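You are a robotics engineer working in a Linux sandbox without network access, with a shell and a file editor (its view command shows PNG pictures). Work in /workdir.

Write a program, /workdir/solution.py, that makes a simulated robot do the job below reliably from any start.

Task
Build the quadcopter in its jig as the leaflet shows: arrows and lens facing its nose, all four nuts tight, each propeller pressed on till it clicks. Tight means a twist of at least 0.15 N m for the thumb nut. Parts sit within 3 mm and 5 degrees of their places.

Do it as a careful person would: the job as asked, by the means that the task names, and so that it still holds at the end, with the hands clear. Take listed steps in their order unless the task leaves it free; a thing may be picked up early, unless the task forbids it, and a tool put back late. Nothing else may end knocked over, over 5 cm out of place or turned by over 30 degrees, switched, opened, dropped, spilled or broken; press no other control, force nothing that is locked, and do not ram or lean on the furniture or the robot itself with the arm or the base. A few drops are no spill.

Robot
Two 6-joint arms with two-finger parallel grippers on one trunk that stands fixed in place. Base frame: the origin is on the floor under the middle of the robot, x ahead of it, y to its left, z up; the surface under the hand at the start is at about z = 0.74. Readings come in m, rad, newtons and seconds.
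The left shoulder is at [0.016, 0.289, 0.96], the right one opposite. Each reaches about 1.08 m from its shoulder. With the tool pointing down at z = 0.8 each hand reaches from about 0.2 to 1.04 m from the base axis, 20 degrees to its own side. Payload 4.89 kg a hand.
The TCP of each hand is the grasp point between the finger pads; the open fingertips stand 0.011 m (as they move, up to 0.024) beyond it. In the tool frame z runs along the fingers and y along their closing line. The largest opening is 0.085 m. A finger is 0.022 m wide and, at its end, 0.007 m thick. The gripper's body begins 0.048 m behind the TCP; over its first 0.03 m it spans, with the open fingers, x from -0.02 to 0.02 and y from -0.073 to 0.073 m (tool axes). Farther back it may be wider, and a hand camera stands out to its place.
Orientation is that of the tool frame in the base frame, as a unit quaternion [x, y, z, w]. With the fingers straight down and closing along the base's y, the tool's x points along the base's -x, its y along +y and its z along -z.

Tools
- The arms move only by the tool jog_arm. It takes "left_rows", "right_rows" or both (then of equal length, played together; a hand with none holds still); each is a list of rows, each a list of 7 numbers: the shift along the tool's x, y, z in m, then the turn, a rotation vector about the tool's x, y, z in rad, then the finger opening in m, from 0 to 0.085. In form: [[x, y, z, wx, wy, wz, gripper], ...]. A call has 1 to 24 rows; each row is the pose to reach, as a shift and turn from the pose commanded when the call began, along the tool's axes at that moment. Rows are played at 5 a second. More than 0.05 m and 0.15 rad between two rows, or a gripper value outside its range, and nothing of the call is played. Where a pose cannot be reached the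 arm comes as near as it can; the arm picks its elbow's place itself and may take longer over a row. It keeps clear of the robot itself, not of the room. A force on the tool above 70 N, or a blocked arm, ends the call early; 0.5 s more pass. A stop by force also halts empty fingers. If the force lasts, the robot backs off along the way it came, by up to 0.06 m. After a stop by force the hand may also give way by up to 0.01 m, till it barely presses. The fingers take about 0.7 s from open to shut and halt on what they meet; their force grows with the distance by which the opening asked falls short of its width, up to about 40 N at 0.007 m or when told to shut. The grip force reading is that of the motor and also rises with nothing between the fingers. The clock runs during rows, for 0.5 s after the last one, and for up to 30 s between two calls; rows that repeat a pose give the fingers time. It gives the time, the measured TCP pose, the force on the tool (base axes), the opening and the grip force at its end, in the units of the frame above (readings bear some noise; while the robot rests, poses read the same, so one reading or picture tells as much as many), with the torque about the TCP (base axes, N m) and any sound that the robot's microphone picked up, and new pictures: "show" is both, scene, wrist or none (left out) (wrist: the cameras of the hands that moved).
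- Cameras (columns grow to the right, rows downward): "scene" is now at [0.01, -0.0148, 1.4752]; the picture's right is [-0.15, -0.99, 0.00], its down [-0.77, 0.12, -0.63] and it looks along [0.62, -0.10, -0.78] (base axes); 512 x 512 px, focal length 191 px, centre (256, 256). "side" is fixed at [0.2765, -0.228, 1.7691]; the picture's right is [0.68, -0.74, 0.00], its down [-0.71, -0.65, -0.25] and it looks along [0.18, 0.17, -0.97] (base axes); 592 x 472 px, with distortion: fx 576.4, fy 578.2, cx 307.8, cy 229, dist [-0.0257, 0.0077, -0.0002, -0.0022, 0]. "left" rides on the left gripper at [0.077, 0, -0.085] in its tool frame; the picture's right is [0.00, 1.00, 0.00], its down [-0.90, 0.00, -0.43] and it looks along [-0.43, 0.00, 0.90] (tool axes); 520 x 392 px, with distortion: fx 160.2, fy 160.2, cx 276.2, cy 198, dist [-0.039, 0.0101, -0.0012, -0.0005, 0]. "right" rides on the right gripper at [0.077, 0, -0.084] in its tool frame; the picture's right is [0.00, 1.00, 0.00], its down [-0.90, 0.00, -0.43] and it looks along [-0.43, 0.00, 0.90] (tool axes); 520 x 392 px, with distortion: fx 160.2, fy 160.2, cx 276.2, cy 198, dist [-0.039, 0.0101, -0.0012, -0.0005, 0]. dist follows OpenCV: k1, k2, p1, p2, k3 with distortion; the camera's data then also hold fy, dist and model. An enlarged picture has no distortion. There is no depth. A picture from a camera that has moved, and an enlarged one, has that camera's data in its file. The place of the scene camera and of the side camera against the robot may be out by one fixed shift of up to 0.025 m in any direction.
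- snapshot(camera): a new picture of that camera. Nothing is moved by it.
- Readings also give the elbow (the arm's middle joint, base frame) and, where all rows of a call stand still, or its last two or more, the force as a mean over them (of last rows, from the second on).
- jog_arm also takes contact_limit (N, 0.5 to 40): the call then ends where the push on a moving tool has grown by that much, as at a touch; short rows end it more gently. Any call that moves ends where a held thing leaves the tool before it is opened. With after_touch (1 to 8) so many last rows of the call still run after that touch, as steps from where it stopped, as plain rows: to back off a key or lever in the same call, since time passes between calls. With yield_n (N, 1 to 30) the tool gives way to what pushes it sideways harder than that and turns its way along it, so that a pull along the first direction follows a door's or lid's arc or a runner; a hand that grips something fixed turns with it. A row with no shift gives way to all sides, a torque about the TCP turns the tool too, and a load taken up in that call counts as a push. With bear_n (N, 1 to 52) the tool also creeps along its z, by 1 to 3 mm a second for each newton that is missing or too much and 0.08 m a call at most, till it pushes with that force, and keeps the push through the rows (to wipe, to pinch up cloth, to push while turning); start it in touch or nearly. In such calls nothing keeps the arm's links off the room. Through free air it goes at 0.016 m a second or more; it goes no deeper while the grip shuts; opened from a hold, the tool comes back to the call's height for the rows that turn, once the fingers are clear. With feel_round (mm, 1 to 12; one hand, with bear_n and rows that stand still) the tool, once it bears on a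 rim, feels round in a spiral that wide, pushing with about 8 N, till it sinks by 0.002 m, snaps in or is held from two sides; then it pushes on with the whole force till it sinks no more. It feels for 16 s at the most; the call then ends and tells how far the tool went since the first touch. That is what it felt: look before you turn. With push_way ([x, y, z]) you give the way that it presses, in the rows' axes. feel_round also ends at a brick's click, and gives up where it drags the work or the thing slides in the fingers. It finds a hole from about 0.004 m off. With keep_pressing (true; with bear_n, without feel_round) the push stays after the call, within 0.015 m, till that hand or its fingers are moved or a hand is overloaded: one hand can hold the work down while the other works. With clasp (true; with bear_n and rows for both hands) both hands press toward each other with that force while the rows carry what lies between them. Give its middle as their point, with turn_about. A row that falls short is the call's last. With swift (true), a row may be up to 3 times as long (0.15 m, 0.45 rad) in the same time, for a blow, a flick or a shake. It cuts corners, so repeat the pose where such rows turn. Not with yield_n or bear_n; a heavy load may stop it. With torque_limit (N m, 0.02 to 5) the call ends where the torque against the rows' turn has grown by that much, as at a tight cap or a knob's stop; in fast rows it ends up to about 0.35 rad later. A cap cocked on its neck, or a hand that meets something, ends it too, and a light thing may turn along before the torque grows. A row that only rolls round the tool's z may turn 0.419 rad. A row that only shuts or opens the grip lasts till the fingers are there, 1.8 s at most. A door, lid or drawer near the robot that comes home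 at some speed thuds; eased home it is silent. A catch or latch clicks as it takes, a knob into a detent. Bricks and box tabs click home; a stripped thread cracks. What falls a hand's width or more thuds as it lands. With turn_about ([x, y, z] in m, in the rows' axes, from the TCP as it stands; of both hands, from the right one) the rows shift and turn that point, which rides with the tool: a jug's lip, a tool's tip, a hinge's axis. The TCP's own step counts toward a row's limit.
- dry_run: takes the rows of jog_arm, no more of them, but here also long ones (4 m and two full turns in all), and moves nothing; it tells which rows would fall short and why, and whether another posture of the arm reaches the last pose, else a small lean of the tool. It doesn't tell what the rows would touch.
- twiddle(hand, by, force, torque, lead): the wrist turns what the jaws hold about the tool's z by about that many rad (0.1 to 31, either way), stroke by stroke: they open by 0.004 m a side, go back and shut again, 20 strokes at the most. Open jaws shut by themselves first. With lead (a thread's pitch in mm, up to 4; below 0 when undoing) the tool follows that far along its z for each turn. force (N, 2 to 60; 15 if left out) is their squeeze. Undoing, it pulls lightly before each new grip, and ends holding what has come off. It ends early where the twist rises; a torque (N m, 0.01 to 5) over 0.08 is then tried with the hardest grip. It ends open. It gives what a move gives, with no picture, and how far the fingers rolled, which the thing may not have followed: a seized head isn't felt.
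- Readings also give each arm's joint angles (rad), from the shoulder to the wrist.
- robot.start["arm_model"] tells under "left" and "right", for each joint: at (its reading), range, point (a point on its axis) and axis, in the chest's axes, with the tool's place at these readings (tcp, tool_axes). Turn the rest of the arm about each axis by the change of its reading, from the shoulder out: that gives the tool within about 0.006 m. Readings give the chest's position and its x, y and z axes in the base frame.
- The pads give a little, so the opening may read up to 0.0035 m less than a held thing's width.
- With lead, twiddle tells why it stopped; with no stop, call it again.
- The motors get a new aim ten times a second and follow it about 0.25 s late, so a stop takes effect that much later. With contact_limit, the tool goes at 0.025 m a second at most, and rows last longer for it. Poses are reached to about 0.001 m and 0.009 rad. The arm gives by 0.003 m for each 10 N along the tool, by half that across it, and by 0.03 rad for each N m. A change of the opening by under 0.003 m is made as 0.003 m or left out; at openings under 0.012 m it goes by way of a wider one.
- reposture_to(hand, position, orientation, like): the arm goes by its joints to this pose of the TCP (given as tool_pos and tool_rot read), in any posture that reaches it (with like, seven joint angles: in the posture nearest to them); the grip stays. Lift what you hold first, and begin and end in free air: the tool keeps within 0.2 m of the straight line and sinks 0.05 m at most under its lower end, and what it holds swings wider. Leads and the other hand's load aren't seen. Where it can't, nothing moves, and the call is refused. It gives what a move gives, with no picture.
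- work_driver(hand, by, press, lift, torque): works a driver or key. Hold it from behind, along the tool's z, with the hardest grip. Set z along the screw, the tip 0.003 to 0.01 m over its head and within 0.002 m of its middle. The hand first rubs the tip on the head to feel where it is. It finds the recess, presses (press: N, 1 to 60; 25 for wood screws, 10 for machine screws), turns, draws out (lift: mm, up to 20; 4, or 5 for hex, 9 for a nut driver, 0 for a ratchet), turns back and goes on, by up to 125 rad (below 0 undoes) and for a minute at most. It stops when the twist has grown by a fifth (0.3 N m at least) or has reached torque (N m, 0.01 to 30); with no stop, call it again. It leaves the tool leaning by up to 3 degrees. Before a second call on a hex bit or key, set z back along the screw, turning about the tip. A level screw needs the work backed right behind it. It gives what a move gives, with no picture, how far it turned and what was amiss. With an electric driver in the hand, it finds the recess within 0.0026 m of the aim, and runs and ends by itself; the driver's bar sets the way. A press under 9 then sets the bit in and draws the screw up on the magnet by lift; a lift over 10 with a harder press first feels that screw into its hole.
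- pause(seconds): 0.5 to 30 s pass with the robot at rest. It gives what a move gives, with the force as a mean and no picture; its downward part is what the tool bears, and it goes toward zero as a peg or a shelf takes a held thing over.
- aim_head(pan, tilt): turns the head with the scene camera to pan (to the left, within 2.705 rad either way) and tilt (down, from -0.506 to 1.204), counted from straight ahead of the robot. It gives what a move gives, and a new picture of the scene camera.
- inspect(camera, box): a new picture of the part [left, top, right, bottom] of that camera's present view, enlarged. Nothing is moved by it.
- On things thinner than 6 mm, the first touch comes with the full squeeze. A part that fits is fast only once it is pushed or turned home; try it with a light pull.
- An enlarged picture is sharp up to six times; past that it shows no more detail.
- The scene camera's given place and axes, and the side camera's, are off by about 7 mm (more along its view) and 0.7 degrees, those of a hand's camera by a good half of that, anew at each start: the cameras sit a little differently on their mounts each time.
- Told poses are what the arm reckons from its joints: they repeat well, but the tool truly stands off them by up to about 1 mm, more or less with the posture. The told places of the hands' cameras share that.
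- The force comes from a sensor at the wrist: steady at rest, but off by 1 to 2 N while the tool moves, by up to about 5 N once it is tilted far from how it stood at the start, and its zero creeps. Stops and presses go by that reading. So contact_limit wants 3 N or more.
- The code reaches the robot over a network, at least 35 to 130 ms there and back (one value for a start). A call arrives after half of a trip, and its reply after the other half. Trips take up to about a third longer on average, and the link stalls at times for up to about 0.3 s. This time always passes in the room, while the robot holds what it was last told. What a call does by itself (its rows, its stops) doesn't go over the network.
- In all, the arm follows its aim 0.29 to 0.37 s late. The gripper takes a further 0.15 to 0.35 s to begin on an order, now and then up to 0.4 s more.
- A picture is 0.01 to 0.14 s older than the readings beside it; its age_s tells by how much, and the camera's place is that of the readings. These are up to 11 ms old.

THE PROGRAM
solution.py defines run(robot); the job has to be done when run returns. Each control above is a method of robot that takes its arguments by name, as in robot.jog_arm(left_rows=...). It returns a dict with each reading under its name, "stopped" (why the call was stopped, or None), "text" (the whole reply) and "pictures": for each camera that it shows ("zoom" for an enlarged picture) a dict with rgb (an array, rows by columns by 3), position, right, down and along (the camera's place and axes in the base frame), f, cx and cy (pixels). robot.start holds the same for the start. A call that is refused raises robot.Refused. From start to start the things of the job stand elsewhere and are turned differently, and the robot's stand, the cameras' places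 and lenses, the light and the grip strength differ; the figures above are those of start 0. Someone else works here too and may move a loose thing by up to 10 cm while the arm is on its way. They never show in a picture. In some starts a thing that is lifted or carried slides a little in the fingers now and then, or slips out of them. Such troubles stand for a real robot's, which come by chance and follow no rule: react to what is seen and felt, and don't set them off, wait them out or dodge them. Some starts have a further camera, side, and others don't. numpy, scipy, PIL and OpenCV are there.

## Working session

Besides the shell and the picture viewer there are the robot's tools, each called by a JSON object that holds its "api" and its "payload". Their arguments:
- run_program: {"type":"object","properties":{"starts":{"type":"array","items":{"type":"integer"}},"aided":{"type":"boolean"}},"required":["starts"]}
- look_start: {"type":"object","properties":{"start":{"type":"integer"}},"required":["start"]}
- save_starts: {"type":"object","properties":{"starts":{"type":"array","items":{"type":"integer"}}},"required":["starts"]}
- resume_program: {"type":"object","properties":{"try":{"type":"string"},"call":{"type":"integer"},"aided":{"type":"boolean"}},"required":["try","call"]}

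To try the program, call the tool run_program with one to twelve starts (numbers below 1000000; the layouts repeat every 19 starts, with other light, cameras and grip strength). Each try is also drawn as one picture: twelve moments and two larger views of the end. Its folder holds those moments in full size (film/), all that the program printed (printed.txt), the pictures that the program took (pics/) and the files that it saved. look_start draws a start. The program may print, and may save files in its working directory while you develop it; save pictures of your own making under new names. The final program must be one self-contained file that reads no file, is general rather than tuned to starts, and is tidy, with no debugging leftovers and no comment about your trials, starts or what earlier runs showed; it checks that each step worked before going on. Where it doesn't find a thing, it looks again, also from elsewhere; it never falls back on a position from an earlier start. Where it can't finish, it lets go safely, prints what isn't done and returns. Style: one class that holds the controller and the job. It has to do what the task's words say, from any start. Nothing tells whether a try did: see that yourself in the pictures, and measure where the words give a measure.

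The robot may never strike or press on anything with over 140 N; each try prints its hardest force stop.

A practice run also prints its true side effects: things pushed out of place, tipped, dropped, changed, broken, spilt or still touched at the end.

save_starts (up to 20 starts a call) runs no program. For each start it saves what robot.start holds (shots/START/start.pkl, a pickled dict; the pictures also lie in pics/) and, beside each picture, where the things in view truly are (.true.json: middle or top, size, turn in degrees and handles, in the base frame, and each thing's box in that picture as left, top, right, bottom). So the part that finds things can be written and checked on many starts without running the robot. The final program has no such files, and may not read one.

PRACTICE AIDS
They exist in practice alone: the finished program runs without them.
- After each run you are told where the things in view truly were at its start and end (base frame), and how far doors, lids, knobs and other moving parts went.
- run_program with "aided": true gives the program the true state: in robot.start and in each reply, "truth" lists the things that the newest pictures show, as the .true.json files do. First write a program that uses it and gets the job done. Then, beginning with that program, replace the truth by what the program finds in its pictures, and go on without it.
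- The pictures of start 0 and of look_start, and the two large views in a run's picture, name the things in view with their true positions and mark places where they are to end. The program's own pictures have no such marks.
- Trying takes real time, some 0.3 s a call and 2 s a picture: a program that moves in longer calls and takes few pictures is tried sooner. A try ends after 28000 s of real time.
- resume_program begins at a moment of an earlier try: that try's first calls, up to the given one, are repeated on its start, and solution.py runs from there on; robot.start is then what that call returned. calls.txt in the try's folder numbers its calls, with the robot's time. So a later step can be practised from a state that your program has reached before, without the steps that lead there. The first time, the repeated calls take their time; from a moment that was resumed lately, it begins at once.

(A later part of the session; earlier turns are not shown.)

{"api": "run_program", "payload": {"starts": [76,78,81,82,85,86,89,90,91,92,93,69]}}

```text
start 76: the program ran to its end; ended at 1706 s after 713 calls; force stops 0; side effects: none; picture: runs/014_start76/film.png
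truly, at the start (base frame, m): motor arm middle [0.402, 0.131, 0.778], turned -90.0 degrees; spacer sleeve middle [0.494, -0.04, 0.766], turned 149.0 degrees; motor arm middle [0.454, 0.131, 0.778], turned -90.0 degrees; spacer sleeve middle [0.694, 0.16, 0.752], turned -63.0 degrees; motor arm middle [0.506, 0.131, 0.778], turned -90.0 degrees; spacer sleeve middle [0.685, 0.001, 0.752], turned -56.0 degrees; motor arm middle [0.558, 0.131, 0.778], turned -90.0 degrees; spacer sleeve middle [0.683, 0.072, 0.752], turned 150.0 degrees; speed controller middle [0.407, -0.262, 0.761], turned -73.0 degrees; flight controller middle [0.634, -0.19, 0.762], turned 38.0 degrees; flight camera middle [0.689, -0.388, 0.753], turned 52.0 degrees; top plate middle [0.605, -0.4, 0.767], turned -90.0 degrees; thumb nut middle [0.336, -0.241, 0.747], turned -122.0 degrees; push-on propeller middle [0.392, -0.376, 0.77], turned -90.0 degrees; thumb nut middle [0.471, 0.039, 0.761], turned -77.0 degrees; push-on propeller middle [0.432, -0.376, 0.77], turned -90.0 degrees
truly, at the end (base frame, m): motor arm middle [0.448, -0.059, 0.784], turned 136.0 degrees; spacer sleeve middle [0.538, -0.093, 0.786], turned 130.0 degrees; motor arm middle [0.449, -0.182, 0.784], turned -134.0 degrees; spacer sleeve middle [0.483, -0.093, 0.786], turned -61.0 degrees; motor arm middle [0.572, -0.058, 0.784], turned 46.0 degrees; spacer sleeve middle [0.538, -0.147, 0.786], turned -102.0 degrees; motor arm middle [0.573, -0.182, 0.784], turned -45.0 degrees; spacer sleeve middle [0.483, -0.147, 0.786], turned -174.0 degrees; speed controller middle [0.51, -0.12, 0.774], turned -90.0 degrees; flight controller middle [0.51, -0.12, 0.784], turned -90.0 degrees; flight camera middle [0.57,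 -0.12, 0.78], turned -90.0 degrees; top plate middle [0.511, -0.12, 0.804], turned -90.0 degrees; thumb nut middle [0.483, -0.147, 0.808], turned -150.0 degrees; push-on propeller middle [0.418, -0.029, 0.802], turned -45.0 degrees; thumb nut middle [0.537, -0.093, 0.808], turned -108.0 degrees; push-on propeller middle [0.42, -0.213, 0.802], turned 44.0 degrees
Setback: the camera has shifted in the fingers
The quadcopter is built.

start 78: the program ran to its end; ended at 1775 s after 764 calls; force stops 0; side effects: none; picture: runs/014_start78/film.png
truly, at the start (base frame, m): motor arm middle [0.402, 0.281, 0.778], turned -90.0 degrees; spacer sleeve middle [0.587, 0.404, 0.752], turned -112.0 degrees; motor arm middle [0.454, 0.281, 0.778], turned -90.0 degrees; spacer sleeve middle [0.685, 0.268, 0.752], turned -88.0 degrees; motor arm middle [0.506, 0.281, 0.778], turned -90.0 degrees; spacer sleeve middle [0.676, 0.031, 0.752], turned 56.0 degrees; motor arm middle [0.558, 0.281, 0.778], turned -90.0 degrees; spacer sleeve middle [0.66, 0.192, 0.766], turned -152.0 degrees; speed controller middle [0.567, -0.066, 0.761], turned -146.0 degrees; flight controller middle [0.676, -0.115, 0.756], turned 140.0 degrees; flight camera middle [0.624, 0.065, 0.767], turned 75.0 degrees; top plate middle [0.605, -0.25, 0.767], turned -90.0 degrees; thumb nut middle [0.357, 0.336, 0.761], turned 150.0 degrees; push-on propeller middle [0.392, -0.226, 0.77], turned -90.0 degrees; thumb nut middle [0.339, -0.09, 0.747], turned 75.0 degrees; push-on propeller middle [0.432, -0.226, 0.77], turned -90.0 degrees
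truly, at the end (base frame, m): motor arm middle [0.449, 0.093, 0.784], turned 133.0 degrees; spacer sleeve middle [0.483, 0.057, 0.786], turned -142.0 degrees; motor arm middle [0.448, -0.031, 0.784], turned -135.0 degrees; spacer sleeve middle [0.538, 0.003, 0.786], turned -114.0 degrees; motor arm middle [0.572, -0.031, 0.784], turned -45.0 degrees; spacer sleeve middle [0.537, 0.057, 0.786], turned 97.0 degrees; motor arm middle [0.572, 0.092, 0.784], turned 45.0 degrees; spacer sleeve middle [0.483, 0.004, 0.786], turned -49.0 degrees; speed controller middle [0.51, 0.03, 0.774], turned -90.0 degrees; flight controller middle [0.51, 0.03, 0.784], turned -90.0 degrees; flight camera middle [0.571, 0.031, 0.78], turned -90.0 degrees; top plate middle [0.511, 0.031, 0.804], turned -90.0 degrees; thumb nut middle [0.484, 0.058, 0.808], turned 109.0 degrees; push-on propeller middle [0.42, 0.124, 0.802], turned -44.0 degrees; thumb nut middle [0.538, 0.004, 0.808], turned 37.0 degrees; push-on propeller middle [0.418, -0.061, 0.802], turned -136.0 degrees
Setback: the sleeve is no longer where it was
The quadcopter is built.

start 81: the program ran to its end; ended at 757 s after 491 calls; force stops 0; side effects: none; picture: runs/014_start81/film.png
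truly, at the start (base frame, m): motor arm middle [0.352, 0.181, 0.778], turned -90.0 degrees; spacer sleeve middle [0.493, 0.006, 0.766], turned -135.0 degrees; motor arm middle [0.404, 0.181, 0.778], turned -90.0 degrees; spacer sleeve middle [0.594, -0.074, 0.766], turned 3.0 degrees; motor arm middle [0.456, 0.181, 0.778], turned -90.0 degrees; spacer sleeve middle [0.624, 0.239, 0.752], turned -112.0 degrees; motor arm middle [0.508, 0.181, 0.778], turned -90.0 degrees; spacer sleeve middle [0.608, 0.024, 0.766], turned -60.0 degrees; speed controller middle [0.507, -0.198, 0.761], turned 155.0 degrees; flight controller middle [0.661, -0.317, 0.748], turned -106.0 degrees; flight camera middle [0.596, -0.178, 0.767], turned -79.0 degrees; top plate middle [0.555, -0.35, 0.767], turned -90.0 degrees; thumb nut middle [0.397, 0.06, 0.761], turned 158.0 degrees; push-on propeller middle [0.342, -0.326, 0.77], turned -90.0 degrees; thumb nut middle [0.366, -0.098, 0.761], turned 100.0 degrees; push-on propeller middle [0.382, -0.326, 0.77], turned -90.0 degrees
truly, at the end (base frame, m): motor arm middle [0.352, 0.181, 0.778], turned -90.0 degrees; spacer sleeve middle [0.493, 0.006, 0.766], turned -135.0 degrees; motor arm middle [0.404, 0.181, 0.778], turned -90.0 degrees; spacer sleeve middle [0.594, -0.074, 0.766], turned 3.0 degrees; motor arm middle [0.456, 0.181, 0.778], turned -90.0 degrees; spacer sleeve middle [0.624, 0.239, 0.752], turned -112.0 degrees; motor arm middle [0.488, 0.069, 0.77], turned -135.0 degrees; spacer sleeve middle [0.608, 0.024, 0.766], turned -60.0 degrees; speed controller middle [0.507, -0.198, 0.761], turned 155.0 degrees; flight controller middle [0.661, -0.317, 0.748], turned -106.0 degrees; flight camera middle [0.596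, -0.178, 0.767], turned -79.0 degrees; top plate middle [0.555, -0.35, 0.767], turned -90.0 degrees; thumb nut middle [0.397, 0.06, 0.761], turned 158.0 degrees; push-on propeller middle [0.342, -0.326, 0.77], turned -90.0 degrees; thumb nut middle [0.366, -0.098, 0.761], turned 100.0 degrees; push-on propeller middle [0.382, -0.326, 0.77], turned -90.0 degrees
Stopped: too many tries
Not done: front left arm, front right arm, rear right arm, rear left arm, speed controller, flight controller, camera, front left sleeve, front right sleeve, rear right sleeve, rear left sleeve, top plate, front left nut, front right nut, rear right nut, rear left nut, front left propeller, front right propeller, rear right propeller, rear left propeller

start 82: the program ran to its end; ended at 1706 s after 786 calls; force stops 0; side effects: none; picture: runs/014_start82/film.png
truly, at the start (base frame, m): motor arm middle [0.402, 0.231, 0.778], turned -90.0 degrees; spacer sleeve middle [0.342, 0.151, 0.752], turned -46.0 degrees; motor arm middle [0.454, 0.231, 0.778], turned -90.0 degrees; spacer sleeve middle [0.603, 0.127, 0.766], turned -97.0 degrees; motor arm middle [0.506, 0.231, 0.778], turned -90.0 degrees; spacer sleeve middle [0.639, 0.242, 0.766], turned -151.0 degrees; motor arm middle [0.558, 0.231, 0.778], turned -90.0 degrees; spacer sleeve middle [0.592, 0.265, 0.766], turned -90.0 degrees; speed controller middle [0.381, -0.158, 0.761], turned -139.0 degrees; flight controller middle [0.645, 0.019, 0.762], turned -177.0 degrees; flight camera middle [0.659, -0.103, 0.767], turned 21.0 degrees; top plate middle [0.605, -0.3, 0.767], turned -90.0 degrees; thumb nut middle [0.326, 0.015, 0.747], turned -175.0 degrees; push-on propeller middle [0.392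, -0.276, 0.77], turned -90.0 degrees; thumb nut middle [0.551, 0.142, 0.761], turned 53.0 degrees; push-on propeller middle [0.432, -0.276, 0.77], turned -90.0 degrees
truly, at the end (base frame, m): motor arm middle [0.448, 0.042, 0.784], turned 136.0 degrees; spacer sleeve middle [0.537, -0.047, 0.786], turned -60.0 degrees; motor arm middle [0.449, -0.082, 0.784], turned -134.0 degrees; spacer sleeve middle [0.537, 0.007, 0.786], turned -38.0 degrees; motor arm middle [0.573, -0.081, 0.784], turned -44.0 degrees; spacer sleeve middle [0.483, -0.047, 0.786], turned -124.0 degrees; motor arm middle [0.572, 0.043, 0.784], turned 46.0 degrees; spacer sleeve middle [0.483, 0.007, 0.786], turned -99.0 degrees; speed controller middle [0.51, -0.02, 0.774], turned -90.0 degrees; flight controller middle [0.51, -0.02, 0.784], turned -90.0 degrees; flight camera middle [0.571, -0.02, 0.78], turned -90.0 degrees; top plate middle [0.51, -0.02, 0.804], turned -90.0 degrees; thumb nut middle [0.537, -0.047, 0.808], turned 120.0 degrees; push-on propeller middle [0.418, 0.071, 0.802], turned -45.0 degrees; thumb nut middle [0.484, 0.007, 0.808], turned 12.0 degrees; push-on propeller middle [0.42, -0.113, 0.802], turned -135.0 degrees
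Setback: the camera has shifted in the fingers
Setback: the top plate is no longer where it was
The quadcopter is built.

start 85: the program ran to its end; ended at 1808 s after 819 calls; force stops 0; side effects: none; picture: runs/014_start85/film.png
truly, at the start (base frame, m): motor arm middle [0.402, 0.181, 0.778], turned -90.0 degrees; spacer sleeve middle [0.427, 0.089, 0.766], turned 101.0 degrees; motor arm middle [0.454, 0.181, 0.778], turned -90.0 degrees; spacer sleeve middle [0.619, 0.082, 0.766], turned 108.0 degrees; motor arm middle [0.506, 0.181, 0.778], turned -90.0 degrees; spacer sleeve middle [0.631, 0.05, 0.766], turned 86.0 degrees; motor arm middle [0.558, 0.181, 0.778], turned -90.0 degrees; spacer sleeve middle [0.616, -0.188, 0.766], turned -94.0 degrees; speed controller middle [0.506, -0.164, 0.761], turned -140.0 degrees; flight controller middle [0.669, -0.22, 0.756], turned 5.0 degrees; flight camera middle [0.679, -0.142, 0.753], turned 20.0 degrees; top plate middle [0.605, -0.35, 0.767], turned -90.0 degrees; thumb nut middle [0.402, -0.206, 0.761], turned 177.0 degrees; push-on propeller middle [0.392, -0.326, 0.77], turned -90.0 degrees; thumb nut middle [0.337, 0.192, 0.747], turned 51.0 degrees; push-on propeller middle [0.432, -0.326, 0.77], turned -90.0 degrees
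truly, at the end (base frame, m): motor arm middle [0.448, -0.008, 0.784], turned 136.0 degrees; spacer sleeve middle [0.482, -0.097, 0.786], turned 135.0 degrees; motor arm middle [0.449, -0.132, 0.784], turned -134.0 degrees; spacer sleeve middle [0.483, -0.042, 0.786], turned 84.0 degrees; motor arm middle [0.572, -0.131, 0.784], turned -44.0 degrees; spacer sleeve middle [0.537, -0.043, 0.786], turned 70.0 degrees; motor arm middle [0.572, -0.008, 0.784], turned 46.0 degrees; spacer sleeve middle [0.537, -0.097, 0.786], turned -83.0 degrees; speed controller middle [0.51, -0.07, 0.774], turned -91.0 degrees; flight controller middle [0.51, -0.07, 0.784], turned -91.0 degrees; flight camera middle [0.57, -0.07, 0.78], turned -90.0 degrees; top plate middle [0.51, -0.07, 0.804], turned -91.0 degrees; thumb nut middle [0.537, -0.097, 0.808], turned 81.0 degrees; push-on propeller middle [0.418, 0.021, 0.802], turned -45.0 degrees; thumb nut middle [0.483, -0.043, 0.808], turned 13.0 degrees; push-on propeller middle [0.419, -0.162, 0.802], turned -135.0 degrees
Setback: the camera has shifted in the fingers
Setback: the camera has shifted in the fingers
The quadcopter is built.

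start 86: the program ran to its end; ended at 1650 s after 735 calls; force stops 0; side effects: none; picture: runs/014_start86/film.png
truly, at the start (base frame, m): motor arm middle [0.402, 0.181, 0.778], turned -90.0 degrees; spacer sleeve middle [0.358, 0.075, 0.766], turned -146.0 degrees; motor arm middle [0.454, 0.181, 0.778], turned -90.0 degrees; spacer sleeve middle [0.592, 0.087, 0.766], turned 53.0 degrees; motor arm middle [0.506, 0.181, 0.778], turned -90.0 degrees; spacer sleeve middle [0.682, 0.009, 0.752], turned 136.0 degrees; motor arm middle [0.558, 0.181, 0.778], turned -90.0 degrees; spacer sleeve middle [0.599, -0.03, 0.766], turned -97.0 degrees; speed controller middle [0.573, -0.206, 0.761], turned 155.0 degrees; flight controller middle [0.644, -0.142, 0.762], turned 150.0 degrees; flight camera middle [0.624, 0.024, 0.767], turned 141.0 degrees; top plate middle [0.605, -0.35, 0.767], turned -90.0 degrees; thumb nut middle [0.493, 0.053, 0.761], turned 81.0 degrees; push-on propeller middle [0.392, -0.326, 0.77], turned -90.0 degrees; thumb nut middle [0.584, -0.144, 0.761], turned -113.0 degrees; push-on propeller middle [0.432, -0.326, 0.77], turned -90.0 degrees
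truly, at the end (base frame, m): motor arm middle [0.449, -0.132, 0.784], turned -134.0 degrees; spacer sleeve middle [0.483, -0.097, 0.786], turned -100.0 degrees; motor arm middle [0.573, -0.132, 0.784], turned -44.0 degrees; spacer sleeve middle [0.483, -0.042, 0.786], turned 53.0 degrees; motor arm middle [0.572, -0.008, 0.784], turned 46.0 degrees; spacer sleeve middle [0.537, -0.096, 0.786], turned 92.0 degrees; motor arm middle [0.448, -0.009, 0.784], turned 136.0 degrees; spacer sleeve middle [0.537, -0.043, 0.786], turned -81.0 degrees; speed controller middle [0.51, -0.07, 0.774], turned -90.0 degrees; flight controller middle [0.51, -0.07, 0.784], turned -90.0 degrees; flight camera middle [0.571, -0.07, 0.78], turned -90.0 degrees; top plate middle [0.511, -0.069, 0.804], turned -90.0 degrees; thumb nut middle [0.483, -0.097, 0.808], turned 42.0 degrees; push-on propeller middle [0.417, 0.021, 0.802], turned -45.0 degrees; thumb nut middle [0.537, -0.097, 0.808], turned -164.0 degrees; push-on propeller middle [0.419, -0.163, 0.802], turned -135.0 degrees
Setback: the thumb nut is no longer where it was
Setback: the motor arm slipped out of the fingers
Setback: the motor arm is no longer where it was
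The quadcopter is built.

start 89: the program ran to its end; ended at 1648 s after 716 calls; force stops 0; side effects: none; picture: runs/014_start89/film.png
truly, at the start (base frame, m): motor arm middle [0.402, 0.131, 0.778], turned -90.0 degrees; spacer sleeve middle [0.537, 0.048, 0.766], turned 159.0 degrees; motor arm middle [0.454, 0.131, 0.778], turned -90.0 degrees; spacer sleeve middle [0.684, 0.182, 0.752], turned 28.0 degrees; motor arm middle [0.506, 0.131, 0.778], turned -90.0 degrees; spacer sleeve middle [0.68, -0.023, 0.752], turned 6.0 degrees; motor arm middle [0.558, 0.131, 0.778], turned -90.0 degrees; spacer sleeve middle [0.679, -0.09, 0.752], turned 135.0 degrees; speed controller middle [0.476, -0.223, 0.761], turned 59.0 degrees; flight controller middle [0.671, -0.164, 0.76], turned -133.0 degrees; flight camera middle [0.591, 0.02, 0.767], turned 12.0 degrees; top plate middle [0.605, -0.4, 0.767], turned -90.0 degrees; thumb nut middle [0.589, -0.248, 0.761], turned 156.0 degrees; push-on propeller middle [0.392, -0.376, 0.77], turned -90.0 degrees; thumb nut middle [0.342, -0.265, 0.747], turned 144.0 degrees; push-on propeller middle [0.432, -0.376, 0.77], turned -90.0 degrees
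truly, at the end (base frame, m): motor arm middle [0.448, -0.059, 0.784], turned 137.0 degrees; spacer sleeve middle [0.537, -0.093, 0.786], turned 159.0 degrees; motor arm middle [0.449, -0.182, 0.784], turned -134.0 degrees; spacer sleeve middle [0.484, -0.092, 0.786], turned 14.0 degrees; motor arm middle [0.572, -0.058, 0.784], turned 46.0 degrees; spacer sleeve middle [0.483, -0.147, 0.786], turned 37.0 degrees; motor arm middle [0.572, -0.181, 0.784], turned -45.0 degrees; spacer sleeve middle [0.537, -0.147, 0.786], turned 90.0 degrees; speed controller middle [0.51, -0.12, 0.774], turned -91.0 degrees; flight controller middle [0.51, -0.12, 0.784], turned -90.0 degrees; flight camera middle [0.571, -0.12, 0.78], turned -90.0 degrees; top plate middle [0.511, -0.119, 0.804], turned -91.0 degrees; thumb nut middle [0.537, -0.147, 0.808], turned 73.0 degrees; push-on propeller middle [0.417, -0.03, 0.802], turned -53.0 degrees; thumb nut middle [0.484, -0.092, 0.808], turned 105.0 degrees; push-on propeller middle [0.42, -0.212, 0.802], turned 45.0 degrees
Setback: the rear left propeller has shifted in the fingers
The quadcopter is built.

start 90: the program ran to its end; ended at 1393 s after 863 calls; force stops 0; side effects: none; picture: runs/014_start90/film.png
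truly, at the start (base frame, m): motor arm middle [0.352, 0.281, 0.778], turned -90.0 degrees; spacer sleeve middle [0.582, 0.362, 0.766], turned -153.0 degrees; motor arm middle [0.404, 0.281, 0.778], turned -90.0 degrees; spacer sleeve middle [0.541, 0.152, 0.766], turned 111.0 degrees; motor arm middle [0.456, 0.281, 0.778], turned -90.0 degrees; spacer sleeve middle [0.628, 0.337, 0.746], turned -88.0 degrees; motor arm middle [0.508, 0.281, 0.778], turned -90.0 degrees; spacer sleeve middle [0.604, 0.261, 0.766], turned 94.0 degrees; speed controller middle [0.433, 0.126, 0.761], turned -136.0 degrees; flight controller middle [0.639, -0.22, 0.752], turned 68.0 degrees; flight camera middle [0.585, -0.024, 0.767], turned -15.0 degrees; top plate middle [0.555, -0.25, 0.767], turned -90.0 degrees; thumb nut middle [0.279, -0.089, 0.747], turned -30.0 degrees; push-on propeller middle [0.342, -0.226, 0.77], turned -90.0 degrees; thumb nut middle [0.498, -0.137, 0.761], turned 129.0 degrees; push-on propeller middle [0.382, -0.226, 0.77], turned -90.0 degrees
truly, at the end (base frame, m): motor arm middle [0.399, 0.092, 0.784], turned 134.0 degrees; spacer sleeve middle [0.582, 0.362, 0.766], turned -153.0 degrees; motor arm middle [0.398, -0.032, 0.784], turned -135.0 degrees; spacer sleeve middle [0.486, 0.057, 0.785], turned 111.0 degrees; motor arm middle [0.522, -0.032, 0.784], turned -45.0 degrees; spacer sleeve middle [0.544, 0.18, 0.76], turned 122.0 degrees; motor arm middle [0.522, 0.092, 0.784], turned 45.0 degrees; spacer sleeve middle [0.487, 0.004, 0.785], turned 96.0 degrees; speed controller middle [0.46, 0.03, 0.774], turned -90.0 degrees; flight controller middle [0.459, 0.03, 0.784], turned -90.0 degrees; flight camera middle [0.52, 0.03, 0.78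], turned -90.0 degrees; top plate middle [0.555, -0.25, 0.767], turned -90.0 degrees; thumb nut middle [0.279, -0.089, 0.747], turned -30.0 degrees; push-on propeller middle [0.342, -0.226, 0.77], turned -90.0 degrees; thumb nut middle [0.498, -0.137, 0.761], turned 129.0 degrees; push-on propeller middle [0.382, -0.226, 0.77], turned -90.0 degrees
Setback: the sleeve slipped out of the fingers
Setback: the sleeve slipped out of the fingers
Setback: the sleeve slipped out of the fingers
Stopped: too many tries
Not done: rear right sleeve, rear left sleeve, top plate, front left nut, front right nut, rear right nut, rear left nut, front left propeller, front right propeller, rear right propeller, rear left propeller

start 91: the program ran to its end; ended at 2074 s after 943 calls; force stops 0; side effects: none; picture: runs/014_start91/film.png
truly, at the start (base frame, m): motor arm middle [0.402, 0.281, 0.778], turned -90.0 degrees; spacer sleeve middle [0.47, 0.199, 0.766], turned -141.0 degrees; motor arm middle [0.454, 0.281, 0.778], turned -90.0 degrees; spacer sleeve middle [0.68, 0.337, 0.746], turned 96.0 degrees; motor arm middle [0.506, 0.281, 0.778], turned -90.0 degrees; spacer sleeve middle [0.687, -0.042, 0.752], turned -70.0 degrees; motor arm middle [0.558, 0.281, 0.778], turned -90.0 degrees; spacer sleeve middle [0.664, 0.172, 0.766], turned 148.0 degrees; speed controller middle [0.578, -0.34, 0.755], turned 23.0 degrees; flight controller middle [0.663, -0.093, 0.757], turned -9.0 degrees; flight camera middle [0.614, -0.109, 0.767], turned -78.0 degrees; top plate middle [0.605, -0.25, 0.767], turned -90.0 degrees; thumb nut middle [0.335, 0.279, 0.747], turned 178.0 degrees; push-on propeller middle [0.392, -0.226, 0.77], turned -90.0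 degrees; thumb nut middle [0.356, 0.21, 0.761], turned -177.0 degrees; push-on propeller middle [0.432, -0.226, 0.77], turned -90.0 degrees
truly, at the end (base frame, m): motor arm middle [0.448, 0.092, 0.784], turned 136.0 degrees; spacer sleeve middle [0.537, 0.003, 0.786], turned -138.0 degrees; motor arm middle [0.448, -0.031, 0.784], turned -135.0 degrees; spacer sleeve middle [0.483, 0.058, 0.786], turned -50.0 degrees; motor arm middle [0.571, -0.032, 0.784], turned -47.0 degrees; spacer sleeve middle [0.538, 0.057, 0.786], turned -65.0 degrees; motor arm middle [0.571, 0.093, 0.784], turned 47.0 degrees; spacer sleeve middle [0.483, 0.003, 0.786], turned 152.0 degrees; speed controller middle [0.51, 0.031, 0.774], turned -91.0 degrees; flight controller middle [0.51, 0.03, 0.784], turned -90.0 degrees; flight camera middle [0.57, 0.03, 0.78], turned -90.0 degrees; top plate middle [0.51, 0.031, 0.804], turned -90.0 degrees; thumb nut middle [0.483, 0.058, 0.808], turned 137.0 degrees; push-on propeller middle [0.417, 0.121, 0.802], turned -45.0 degrees; thumb nut middle [0.483, 0.004, 0.808], turned 147.0 degrees; push-on propeller middle [0.418, -0.061, 0.802], turned -136.0 degrees
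Setback: the top plate is no longer where it was
The quadcopter is built.

start 92: the program ran to its end; ended at 1825 s after 843 calls; force stops 0; side effects: none; picture: runs/014_start92/film.png
truly, at the start (base frame, m): motor arm middle [0.302, 0.231, 0.778], turned -90.0 degrees; spacer sleeve middle [0.421, 0.352, 0.752], turned -169.0 degrees; motor arm middle [0.354, 0.231, 0.778], turned -90.0 degrees; spacer sleeve middle [0.542, 0.081, 0.766], turned 173.0 degrees; motor arm middle [0.406, 0.231, 0.778], turned -90.0 degrees; spacer sleeve middle [0.591, 0.166, 0.752], turned 106.0 degrees; motor arm middle [0.458, 0.231, 0.778], turned -90.0 degrees; spacer sleeve middle [0.493, 0.046, 0.766], turned 15.0 degrees; speed controller middle [0.346, -0.148, 0.761], turned -153.0 degrees; flight controller middle [0.566, -0.155, 0.757], turned 112.0 degrees; flight camera middle [0.521, -0.091, 0.767], turned -104.0 degrees; top plate middle [0.505, -0.3, 0.767], turned -90.0 degrees; thumb nut middle [0.313, 0.096, 0.761], turned 142.0 degrees; push-on propeller middle [0.292, -0.276, 0.77], turned -90.0 degrees; thumb nut middle [0.227, 0.027, 0.747], turned 112.0 degrees; push-on propeller middle [0.332, -0.276, 0.77], turned -90.0 degrees
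truly, at the end (base frame, m): motor arm middle [0.348, 0.041, 0.784], turned 136.0 degrees; spacer sleeve middle [0.384, 0.007, 0.786], turned -170.0 degrees; motor arm middle [0.349, -0.082, 0.784], turned -134.0 degrees; spacer sleeve middle [0.437, -0.048, 0.786], turned 157.0 degrees; motor arm middle [0.472, 0.042, 0.784], turned 46.0 degrees; spacer sleeve middle [0.383, -0.047, 0.786], turned 143.0 degrees; motor arm middle [0.473, -0.081, 0.784], turned -44.0 degrees; spacer sleeve middle [0.437, 0.007, 0.786], turned 40.0 degrees; speed controller middle [0.41, -0.021, 0.774], turned -90.0 degrees; flight controller middle [0.41, -0.02, 0.784], turned -90.0 degrees; flight camera middle [0.471, -0.02, 0.78], turned -90.0 degrees; top plate middle [0.411, -0.02, 0.804], turned -90.0 degrees; thumb nut middle [0.383, 0.007, 0.808], turned 104.0 degrees; push-on propeller middle [0.318, 0.07, 0.802], turned -45.0 degrees; thumb nut middle [0.384, -0.047, 0.808], turned 76.0 degrees; push-on propeller middle [0.32, -0.112, 0.802], turned -135.0 degrees
Setback: the rear left propeller has shifted in the fingers
Setback: the rear left propeller has shifted in the fingers
The quadcopter is built.

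start 93: the program ran to its end; ended at 1714 s after 779 calls; force stops 0; side effects: none; picture: runs/014_start93/film.png
truly, at the start (base frame, m): motor arm middle [0.352, 0.331, 0.778], turned -90.0 degrees; spacer sleeve middle [0.609, 0.412, 0.766], turned -108.0 degrees; motor arm middle [0.404, 0.331, 0.778], turned -90.0 degrees; spacer sleeve middle [0.632, 0.142, 0.746], turned -89.0 degrees; motor arm middle [0.456, 0.331, 0.778], turned -90.0 degrees; spacer sleeve middle [0.597, 0.217, 0.766], turned -12.0 degrees; motor arm middle [0.508, 0.331, 0.778], turned -90.0 degrees; spacer sleeve middle [0.671, 0.324, 0.752], turned 13.0 degrees; speed controller middle [0.489, -0.046, 0.761], turned -153.0 degrees; flight controller middle [0.613, 0.074, 0.756], turned 87.0 degrees; flight camera middle [0.67, -0.048, 0.753], turned -56.0 degrees; top plate middle [0.555, -0.2, 0.767], turned -90.0 degrees; thumb nut middle [0.288, 0.17, 0.747], turned -118.0 degrees; push-on propeller middle [0.342, -0.176, 0.77], turned -90.0 degrees; thumb nut middle [0.294, -0.082, 0.747], turned -138.0 degrees; push-on propeller middle [0.382, -0.176, 0.77], turned -90.0 degrees
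truly, at the end (base frame, m): motor arm middle [0.398, 0.141, 0.784], turned 137.0 degrees; spacer sleeve middle [0.433, 0.108, 0.786], turned -139.0 degrees; motor arm middle [0.399, 0.018, 0.784], turned -134.0 degrees; spacer sleeve middle [0.487, 0.108, 0.786], turned 138.0 degrees; motor arm middle [0.523, 0.019, 0.784], turned -44.0 degrees; spacer sleeve middle [0.487, 0.054, 0.786], turned -9.0 degrees; motor arm middle [0.521, 0.143, 0.784], turned 46.0 degrees; spacer sleeve middle [0.433, 0.053, 0.786], turned 11.0 degrees; speed controller middle [0.46, 0.081, 0.774], turned -90.0 degrees; flight controller middle [0.46, 0.08, 0.784], turned -90.0 degrees; flight camera middle [0.521, 0.08, 0.78], turned -90.0 degrees; top plate middle [0.46, 0.081, 0.804], turned -90.0 degrees; thumb nut middle [0.433, 0.107, 0.808], turned 25.0 degrees; push-on propeller middle [0.367, 0.17, 0.802], turned -45.0 degrees; thumb nut middle [0.487, 0.054, 0.808], turned -170.0 degrees; push-on propeller middle [0.369, -0.013, 0.802], turned -136.0 degrees
Setback: the top plate is no longer where it was
Setback: the thumb nut is no longer where it was
The quadcopter is built.

start 69: the program ran to its end; ended at 1784 s after 822 calls; force stops 0; side effects: none; picture: runs/014_start69/film.png
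truly, at the start (base frame, m): motor arm middle [0.302, 0.131, 0.778], turned -90.0 degrees; spacer sleeve middle [0.578, 0.183, 0.746], turned -91.0 degrees; motor arm middle [0.354, 0.131, 0.778], turned -90.0 degrees; spacer sleeve middle [0.549, -0.023, 0.766], turned 36.0 degrees; motor arm middle [0.406, 0.131, 0.778], turned -90.0 degrees; spacer sleeve middle [0.577, -0.056, 0.752], turned 25.0 degrees; motor arm middle [0.458, 0.131, 0.778], turned -90.0 degrees; spacer sleeve middle [0.501, 0.042, 0.766], turned -48.0 degrees; speed controller middle [0.441, -0.247, 0.761], turned -96.0 degrees; flight controller middle [0.577, -0.3, 0.756], turned -66.0 degrees; flight camera middle [0.529, -0.185, 0.767], turned -1.0 degrees; top plate middle [0.505, -0.4, 0.767], turned -90.0 degrees; thumb nut middle [0.283, 0.03, 0.761], turned 134.0 degrees; push-on propeller middle [0.292, -0.376, 0.77], turned -90.0 degrees; thumb nut middle [0.246, -0.311, 0.749], turned -127.0 degrees; push-on propeller middle [0.332, -0.376, 0.77], turned -90.0 degrees
truly, at the end (base frame, m): motor arm middle [0.348, -0.058, 0.784], turned 135.0 degrees; spacer sleeve middle [0.383, -0.092, 0.786], turned -66.0 degrees; motor arm middle [0.349, -0.181, 0.784], turned -134.0 degrees; spacer sleeve middle [0.438, -0.093, 0.786], turned 36.0 degrees; motor arm middle [0.472, -0.057, 0.784], turned 46.0 degrees; spacer sleeve middle [0.437, -0.146, 0.786], turned -20.0 degrees; motor arm middle [0.473, -0.181, 0.784], turned -44.0 degrees; spacer sleeve middle [0.384, -0.147, 0.786], turned -47.0 degrees; speed controller middle [0.41, -0.12, 0.774], turned -90.0 degrees; flight controller middle [0.411, -0.119, 0.784], turned -90.0 degrees; flight camera middle [0.471,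 -0.119, 0.78], turned -90.0 degrees; top plate middle [0.411, -0.12, 0.804], turned -90.0 degrees; thumb nut middle [0.438, -0.092, 0.808], turned 70.0 degrees; push-on propeller middle [0.318, -0.028, 0.802], turned 135.0 degrees; thumb nut middle [0.384, -0.146, 0.808], turned 159.0 degrees; push-on propeller middle [0.319, -0.212, 0.802], turned 45.0 degrees
Setback: the flight controller is no longer where it was
Setback: the top plate is no longer where it was
The quadcopter is built.
```

```bash
cd /workdir; grep "== \|SETBACK\|chose\|plan \|set down\|RECOVER" runs/014_start81/log.txt | cut -c1-190 | head -40
```

```text
 103.2 c74   == front left arm
 103.2 c74     chose left motor arm [45.5 298.1 -2.2] tilt 0.1 yaw -90.1 c0.56 s0.52 l0.50
 107.6 c79     plan cost 6.5 MAT w28 open 37 tilt 0 head -0.00 tip [91.7  0.  11. ] -> [38.4 169.1 -13.4] tilt 0.0 yaw -134.9 tilt 0 head -0.79
 110.9 c82     plan cost 6.5 MAT w28 open 37 tilt 0 head -0.00 tip [91.7  0.  11. ] -> [38.4 169.1 -13.4] tilt 0.0 yaw -134.9 tilt 0 head -0.79
 136.0 c94     set down motor arm [38.1 168.3 -12.9] tilt 0.1 yaw -134.7 c0.90 s0.55 l0.94
 136.0 c94   == front left arm
 136.0 c94     chose left motor arm [38.1 168.3 -12.9] tilt 0.1 yaw -134.7 c0.90 s0.55 l0.94
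 139.9 c99     plan cost 6.0 MAT w28 open 37 tilt 0 head -0.78 tip [91.7  0.  11. ] -> [66.3 173.2 -13.4] tilt 0.0 yaw -134.9 tilt 0 head -0.79
 144.1 c102    plan cost 6.0 MAT w28 open 37 tilt 0 head -0.78 tip [91.7 -0.  11. ] -> [66.3 173.2 -13.4] tilt 0.0 yaw -134.9 tilt 0 head -0.79
 167.4 c114    set down motor arm [65.7 173.5 -13.1] tilt 0.1 yaw -134.8 c0.88 s0.55 l1.22
 167.4 c114  == front left arm
 167.4 c114    chose left motor arm [65.7 173.5 -13.1] tilt 0.1 yaw -134.8 c0.88 s0.55 l1.22
 171.2 c119    plan cost 5.7 MAT w28 open 37 tilt 0 head -0.78 tip [91.7  0.  11. ] -> [38.4 169.1 -13.4] tilt 0.0 yaw -134.9 tilt 0 head -0.79
 175.6 c122    plan cost 5.7 MAT w28 open 37 tilt 0 head -0.78 tip [91.7  0.  11. ] -> [38.4 169.1 -13.4] tilt 0.0 yaw -134.9 tilt 0 head -0.79
 199.2 c134    set down motor arm [38.0 169.7 -13.3] tilt 0.1 yaw -134.8 c0.87 s0.56 l0.91
 199.2 c134  == front left arm
 199.2 c134    chose left motor arm [38.0 169.7 -13.3] tilt 0.1 yaw -134.8 c0.87 s0.56 l0.91
 203.1 c139    plan cost 6.0 MAT w28 open 37 tilt 0 head -0.78 tip [91.7  0.  11. ] -> [66.3 173.2 -13.4] tilt 0.0 yaw -134.9 tilt 0 head -0.79
 207.5 c142    plan cost 6.0 MAT w28 open 37 tilt 0 head -0.78 tip [91.7 -0.  11. ] -> [66.3 173.2 -13.4] tilt 0.0 yaw -134.9 tilt 0 head -0.79
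 231.2 c154    set down motor arm [65.8 173.7 -12.7] tilt 0.0 yaw -134.8 c0.88 s0.57 l1.24
 231.2 c154  == front left arm
 231.2 c154    chose left motor arm [65.8 173.7 -12.7] tilt 0.0 yaw -134.8 c0.88 s0.57 l1.24
 234.8 c159    plan cost 5.7 MAT w28 open 37 tilt 0 head -0.78 tip [91.7  0.  11. ] -> [38.4 169.1 -13.4] tilt 0.0 yaw -134.9 tilt 0 head -0.79
 238.9 c162    plan cost 5.7 MAT w28 open 37 tilt 0 head -0.78 tip [91.7 -0.  11. ] -> [38.4 169.1 -13.4] tilt 0.0 yaw -134.9 tilt 0 head -0.79
 263.2 c175    set down motor arm [37.6 170.0 -13.1] tilt 0.1 yaw -134.6 c0.88 s0.54 l0.87
 263.2 c175  == front left arm
 263.2 c175    chose left motor arm [37.6 170.0 -13.1] tilt 0.1 yaw -134.6 c0.88 s0.54 l0.87
 267.1 c180    plan cost 6.0 MAT w28 open 37 tilt 0 head -0.78 tip [91.7  0.  11. ] -> [66.3 173.2 -13.4] tilt 0.0 yaw -134.9 tilt 0 head -0.79
 271.6 c183    plan cost 6.0 MAT w28 open 37 tilt 0 head -0.78 tip [91.7 -0.  11. ] -> [66.3 173.2 -13.4] tilt 0.0 yaw -134.9 tilt 0 head -0.79
 296.4 c196    set down motor arm [65.6 173.8 -12.9] tilt 0.2 yaw -134.7 c0.88 s0.58 l1.31
 296.4 c196  == front left arm
 296.4 c196    chose left motor arm [65.6 173.8 -12.9] tilt 0.2 yaw -134.7 c0.88 s0.58 l1.31
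 300.0 c201    plan cost 5.7 MAT w28 open 37 tilt 0 head -0.78 tip [91.7  0.  11. ] -> [38.4 169.1 -13.4] tilt 0.0 yaw -134.9 tilt 0 head -0.79
 304.5 c204    plan cost 5.7 MAT w28 open 37 tilt 0 head -0.78 tip [91.7 -0.  11. ] -> [38.4 169.1 -13.4] tilt 0.0 yaw -134.9 tilt 0 head -0.79
 328.8 c217    set down motor arm [37.9 169.7 -13.2] tilt 0.1 yaw -134.6 c0.88 s0.53 l0.94
 328.8 c217  == front left arm
 328.8 c217    chose left motor arm [37.9 169.7 -13.2] tilt 0.1 yaw -134.6 c0.88 s0.53 l0.94
 332.6 c222    plan cost 6.0 MAT w28 open 37 tilt 0 head -0.78 tip [91.7  0.  11. ] -> [66.3 173.2 -13.4] tilt 0.0 yaw -134.9 tilt 0 head -0.79
 337.0 c225    plan cost 6.0 MAT w28 open 37 tilt 0 head -0.78 tip [91.7 -0.  11. ] -> [66.3 173.2 -13.4] tilt 0.0 yaw -134.9 tilt 0 head -0.79
 363.6 c240    set down motor arm [65.3 172.9 -13.2] tilt 0.1 yaw -134.6 c0.88 s0.58 l1.28
```

```bash
cd /workdir && grep "== \|SETBACK\|chose\|plan \|set down\|RECOVER\|gripped\|inhand\|lowered\|examine" runs/014_start90/log.txt | sed -n '/== front right sleeve/,$p' | cut -c1-190 | awk '!(/plan / && prev ~ /plan /){print} {prev=$0}' | head -70
```

```text
 460.2 c319  == front right sleeve
 460.2 c319    chose left sleeve [143.3 231.6 -13.4] tilt 0.0 yaw 0.3 c0.94 s0.64 l0.52
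 464.8 c325    plan cost 1.9 fit w13 open 22 tilt 0 head -0.26 tip [ 0.  0. 14.] -> [27.0 -27.0 6.0] tilt 0.0 yaw -0.0 tilt 0 head -0.27
 481.6 c337    gripped d [-0.8  0.1 -0. ] [-0.  -0.3  0.1] own c1.00 s0.74 F[ 0.2  0.6 -0.7] w11.9 g33
 486.4 c340    inhand d [-0.  -0.  -0.4] [-0.  -0.2  0. ] own c0.98 s0.72 
 494.0 c344    lowered to 4.4 (rest 6.0) F[0.5 1.3 1.9] w11.9 g33
 497.2 c347    examine OK sleeve [26.4 -26.6 6.0] tilt 0.0 yaw 1.8 c0.56 s0.53 l1.79 d [-0.6  0.4 -0. ]
 497.2 c347  == rear right sleeve
 497.2 c347    chose left sleeve [179.3 307.1 -20.4] tilt 90.0 yaw -88.6 c0.83 s0.40 l0.17
 501.6 c352    plan cost 13.5 MAT w13 open 22 tilt 45 head 0.04 tip [-2.5 -0.1 15. ] -> [30.7 145.6 -12.9] tilt 0.1 yaw -22.2 tilt 45 head -0.36
 524.3 c366    gripped d [-0.4  0.4  0. ] [ 0.3 -0.3 -1.5] own c0.67 s0.56 F[-0.4  1.2 -1. ] w11.9 g23
 541.8 c373    set down sleeve [-0.6 101.5 -8.4] tilt 89.9 yaw 95.2 c0.78 s0.54 l1.41
 541.8 c373  == rear right sleeve
 541.8 c373    chose left sleeve [-0.6 101.5 -8.4] tilt 89.9 yaw 95.2 c0.78 s0.54 l1.41
 550.6 c379    plan cost 12.2 MAT w13 open 22 tilt 35 head -0.00 tip [ 0.8 -0.  13.1] -> [-41.2 125.2 -12.9] tilt 0.1 yaw 22.8 tilt 55 head 0.39
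 578.4 c394    gripped d [ 0.1 -0.2  0. ] [-0.   0.   0.2] own c0.96 s0.76 F[ 0.4  1.  -0.7] w24.8 g32
 591.0 c400    set down sleeve [68.7 142.1 -7.2] tilt 89.9 yaw -52.4 c0.95 s0.59 l1.69
 591.0 c400  == rear right sleeve
 591.0 c400    chose left sleeve [68.7 142.1 -7.2] tilt 89.9 yaw -52.4 c0.95 s0.59 l1.69
 596.0 c405    plan cost 31.9 MAT w25 open 34 tilt 5 head -0.93 tip [-3.  -2.7 12.5] -> [39.8 135.6 -6.2] tilt 90.0 yaw 118.9 tilt 9 head 2.07
 620.7 c420    gripped d [-1.1 -0.4  0.1] [ 0.  -3.7  0.9] own c1.00 s0.73 F[ 0.5  1.  -0.5] w25.2 g27
 637.6 c427    set down sleeve [40.5 135.2 -7.0] tilt 90.0 yaw 119.5 c0.95 s0.58 l1.69
 637.6 c427  == rear right sleeve
 637.6 c427    chose left sleeve [40.5 135.2 -7.0] tilt 90.0 yaw 119.5 c0.95 s0.58 l1.69
 644.1 c432    plan cost 31.0 MAT w25 open 34 tilt 5 head 2.08 tip [-3.3 -2.3 12.5] -> [69.7 145.1 -6.2] tilt 90.0 yaw 133.9 tilt 9 head -0.81
 667.7 c446    gripped d [-0.  -0.4 -0. ] [-0.1  2.1  0.8] own c0.98 s0.68 F[ 0.7  0.8 -1.2] w24.8 g33
 684.8 c453    set down sleeve [70.1 144.7 -6.9] tilt 90.0 yaw 134.6 c0.93 s0.61 l1.69
 684.8 c453  == rear right sleeve
 684.8 c453    chose left sleeve [70.1 144.7 -6.9] tilt 90.0 yaw 134.6 c0.93 s0.61 l1.69
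 689.4 c458    plan cost 31.9 MAT w25 open 34 tilt 5 head -0.79 tip [-3.1 -2.6 12.5] -> [40.0 139.3 -6.2] tilt 90.0 yaw 120.7 tilt 9 head 2.10
 713.2 c472    gripped d [-0.2 -0.4 -0. ] [-0.  -1.5  0.1] own c0.99 s0.71 F[-0.4  0.1 -0.7] w24.8 g27
 720.9 c474  !! SETBACK in play : the sleeve slipped out of the fingers
 720.9 c474  RECOVER; last located sleeve [89.0 162.1 -7.7] tilt 89.9 yaw -44.4 c0.96 s0.58 l1.69
 725.4 c479  == rear right sleeve
 725.4 c479    chose left sleeve [63.6 141.2 -6.3] tilt 90.0 yaw -66.0 c0.97 s0.66 l0.56
 729.4 c484    plan cost 13.7 MAT w13 open 22 tilt 45 head -2.73 tip [-2.3 -1.  10. ] -> [26.8 121.6 12.1] tilt 179.9 yaw -22.2 tilt 45 head -0.80
 752.1 c498    gripped d [-0.3 -0.3 -0. ] [-0.  -0.8  0.2] own c0.97 s0.65 F[ 0.4  0.2 -0.7] w24.8 g33
 768.7 c505    set down sleeve [68.8 145.8 -7.4] tilt 90.1 yaw 128.4 c0.95 s0.62 l1.72
 768.7 c505  == rear right sleeve
 768.7 c505    chose left sleeve [68.8 145.8 -7.4] tilt 90.1 yaw 128.4 c0.95 s0.62 l1.72
 773.4 c510    plan cost 31.9 MAT w25 open 34 tilt 5 head -0.90 tip [-2.9 -2.7 12.5] -> [39.9 139.3 -6.2] tilt 90.0 yaw 120.5 tilt 9 head 2.10
 796.0 c523    gripped d [-0.5 -0.6  0. ] [0.1 0.3 0.9] own c0.99 s0.73 F[ 0.6  0.3 -0.6] w25.2 g26
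 812.7 c530    set down sleeve [40.0 138.8 -6.9] tilt 90.2 yaw 121.2 c0.94 s0.54 l1.63
 812.7 c530  == rear right sleeve
 812.7 c530    chose left sleeve [40.0 138.8 -6.9] tilt 90.2 yaw 121.2 c0.94 s0.54 l1.63
 819.3 c535    plan cost 31.2 MAT w25 open 34 tilt 5 head 2.11 tip [-3.2 -2.4 12.5] -> [74.0 140.9 -6.2] tilt 90.0 yaw 135.7 tilt 9 head -0.78
 841.4 c548    gripped d [-0.5 -0.3 -0. ] [-0.   2.5  0.3] own c0.99 s0.70 F[-0.1  0.8 -0.8] w24.8 g26
 858.0 c555    set down sleeve [73.8 140.7 -6.3] tilt 90.0 yaw 136.0 c0.95 s0.58 l1.68
 858.0 c555  == rear right sleeve
 858.0 c555    chose left sleeve [73.8 140.7 -6.3] tilt 90.0 yaw 136.0 c0.95 s0.58 l1.68
 862.6 c560    plan cost 12.3 MAT w13 open 22 tilt 45 head 0.80 tip [ 1.7  1.8 10. ] -> [54.7 141.7 12.1] tilt 179.9 yaw -157.2 tilt 45 head -0.40
 886.4 c573    gripped d [-0.7 -0.3 -0. ] [-0.  -0.   0.8] own c1.00 s0.73 F[ 0.4  0.1 -1.2] w24.8 g33
 903.5 c580    set down sleeve [44.6 134.8 -6.8] tilt 90.2 yaw 121.7 c0.95 s0.56 l1.67
 903.5 c580  == rear right sleeve
 903.5 c580    chose left sleeve [44.6 134.8 -6.8] tilt 90.2 yaw 121.7 c0.95 s0.56 l1.67
 910.3 c585    plan cost 31.3 MAT w25 open 34 tilt 5 head 2.14 tip [-3.6 -1.8 12.5] -> [73.2 141.6 -6.2] tilt 90.0 yaw 130.8 tilt 9 head -0.86
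 933.8 c598    gripped d [-0.  -0.3  0. ] [0.  1.1 0.5] own c0.98 s0.74 F[ 0.5  0.4 -0.1] w24.8 g27
 950.6 c605    set down sleeve [73.7 141.9 -7.3] tilt 90.2 yaw 130.6 c0.94 s0.59 l1.68
 950.6 c605  == rear right sleeve
 950.6 c605    chose left sleeve [73.7 141.9 -7.3] tilt 90.2 yaw 130.6 c0.94 s0.59 l1.68
 955.2 c610    plan cost 12.3 MAT w13 open 22 tilt 45 head 0.72 tip [ 1.9  1.6 10. ] -> [50.7 145.7 12.1] tilt 179.9 yaw -157.2 tilt 45 head -0.32
 977.9 c623    gripped d [-0.2 -0.1  0. ] [ 0.  -1.1  0.5] own c1.00 s0.79 F[ 0.1  1.1 -1.3] w24.8 g26
 985.4 c625  !! SETBACK in play : the sleeve slipped out of the fingers
 985.4 c625  RECOVER; last located sleeve [91.1 160.2 -7.8] tilt 89.9 yaw -47.9 c0.95 s0.54 l1.64
 989.9 c629  == rear right sleeve
 989.9 c629    chose left sleeve [54.5 188.2 -6.1] tilt 90.0 yaw -80.6 c0.97 s0.49 l0.43
 993.2 c634    plan cost 20.1 MAT w13 open 22 tilt 45 head 0.16 tip [-2.4 -0.4 15. ] -> [42.7 145.6 -12.9] tilt 0.1 yaw -22.2 tilt 45 head -0.23
1016.1 c648    gripped d [-0.2 -0.2  0. ] [-0.  -1.5 -0.4] own c0.99 s0.77 F[ 1.   0.5 -0.4] w24.8 g32
1032.6 c655    set down sleeve [73.6 141.8 -7.7] tilt 90.2 yaw -47.0 c0.96 s0.56 l1.67
1032.6 c655  == rear right sleeve
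```

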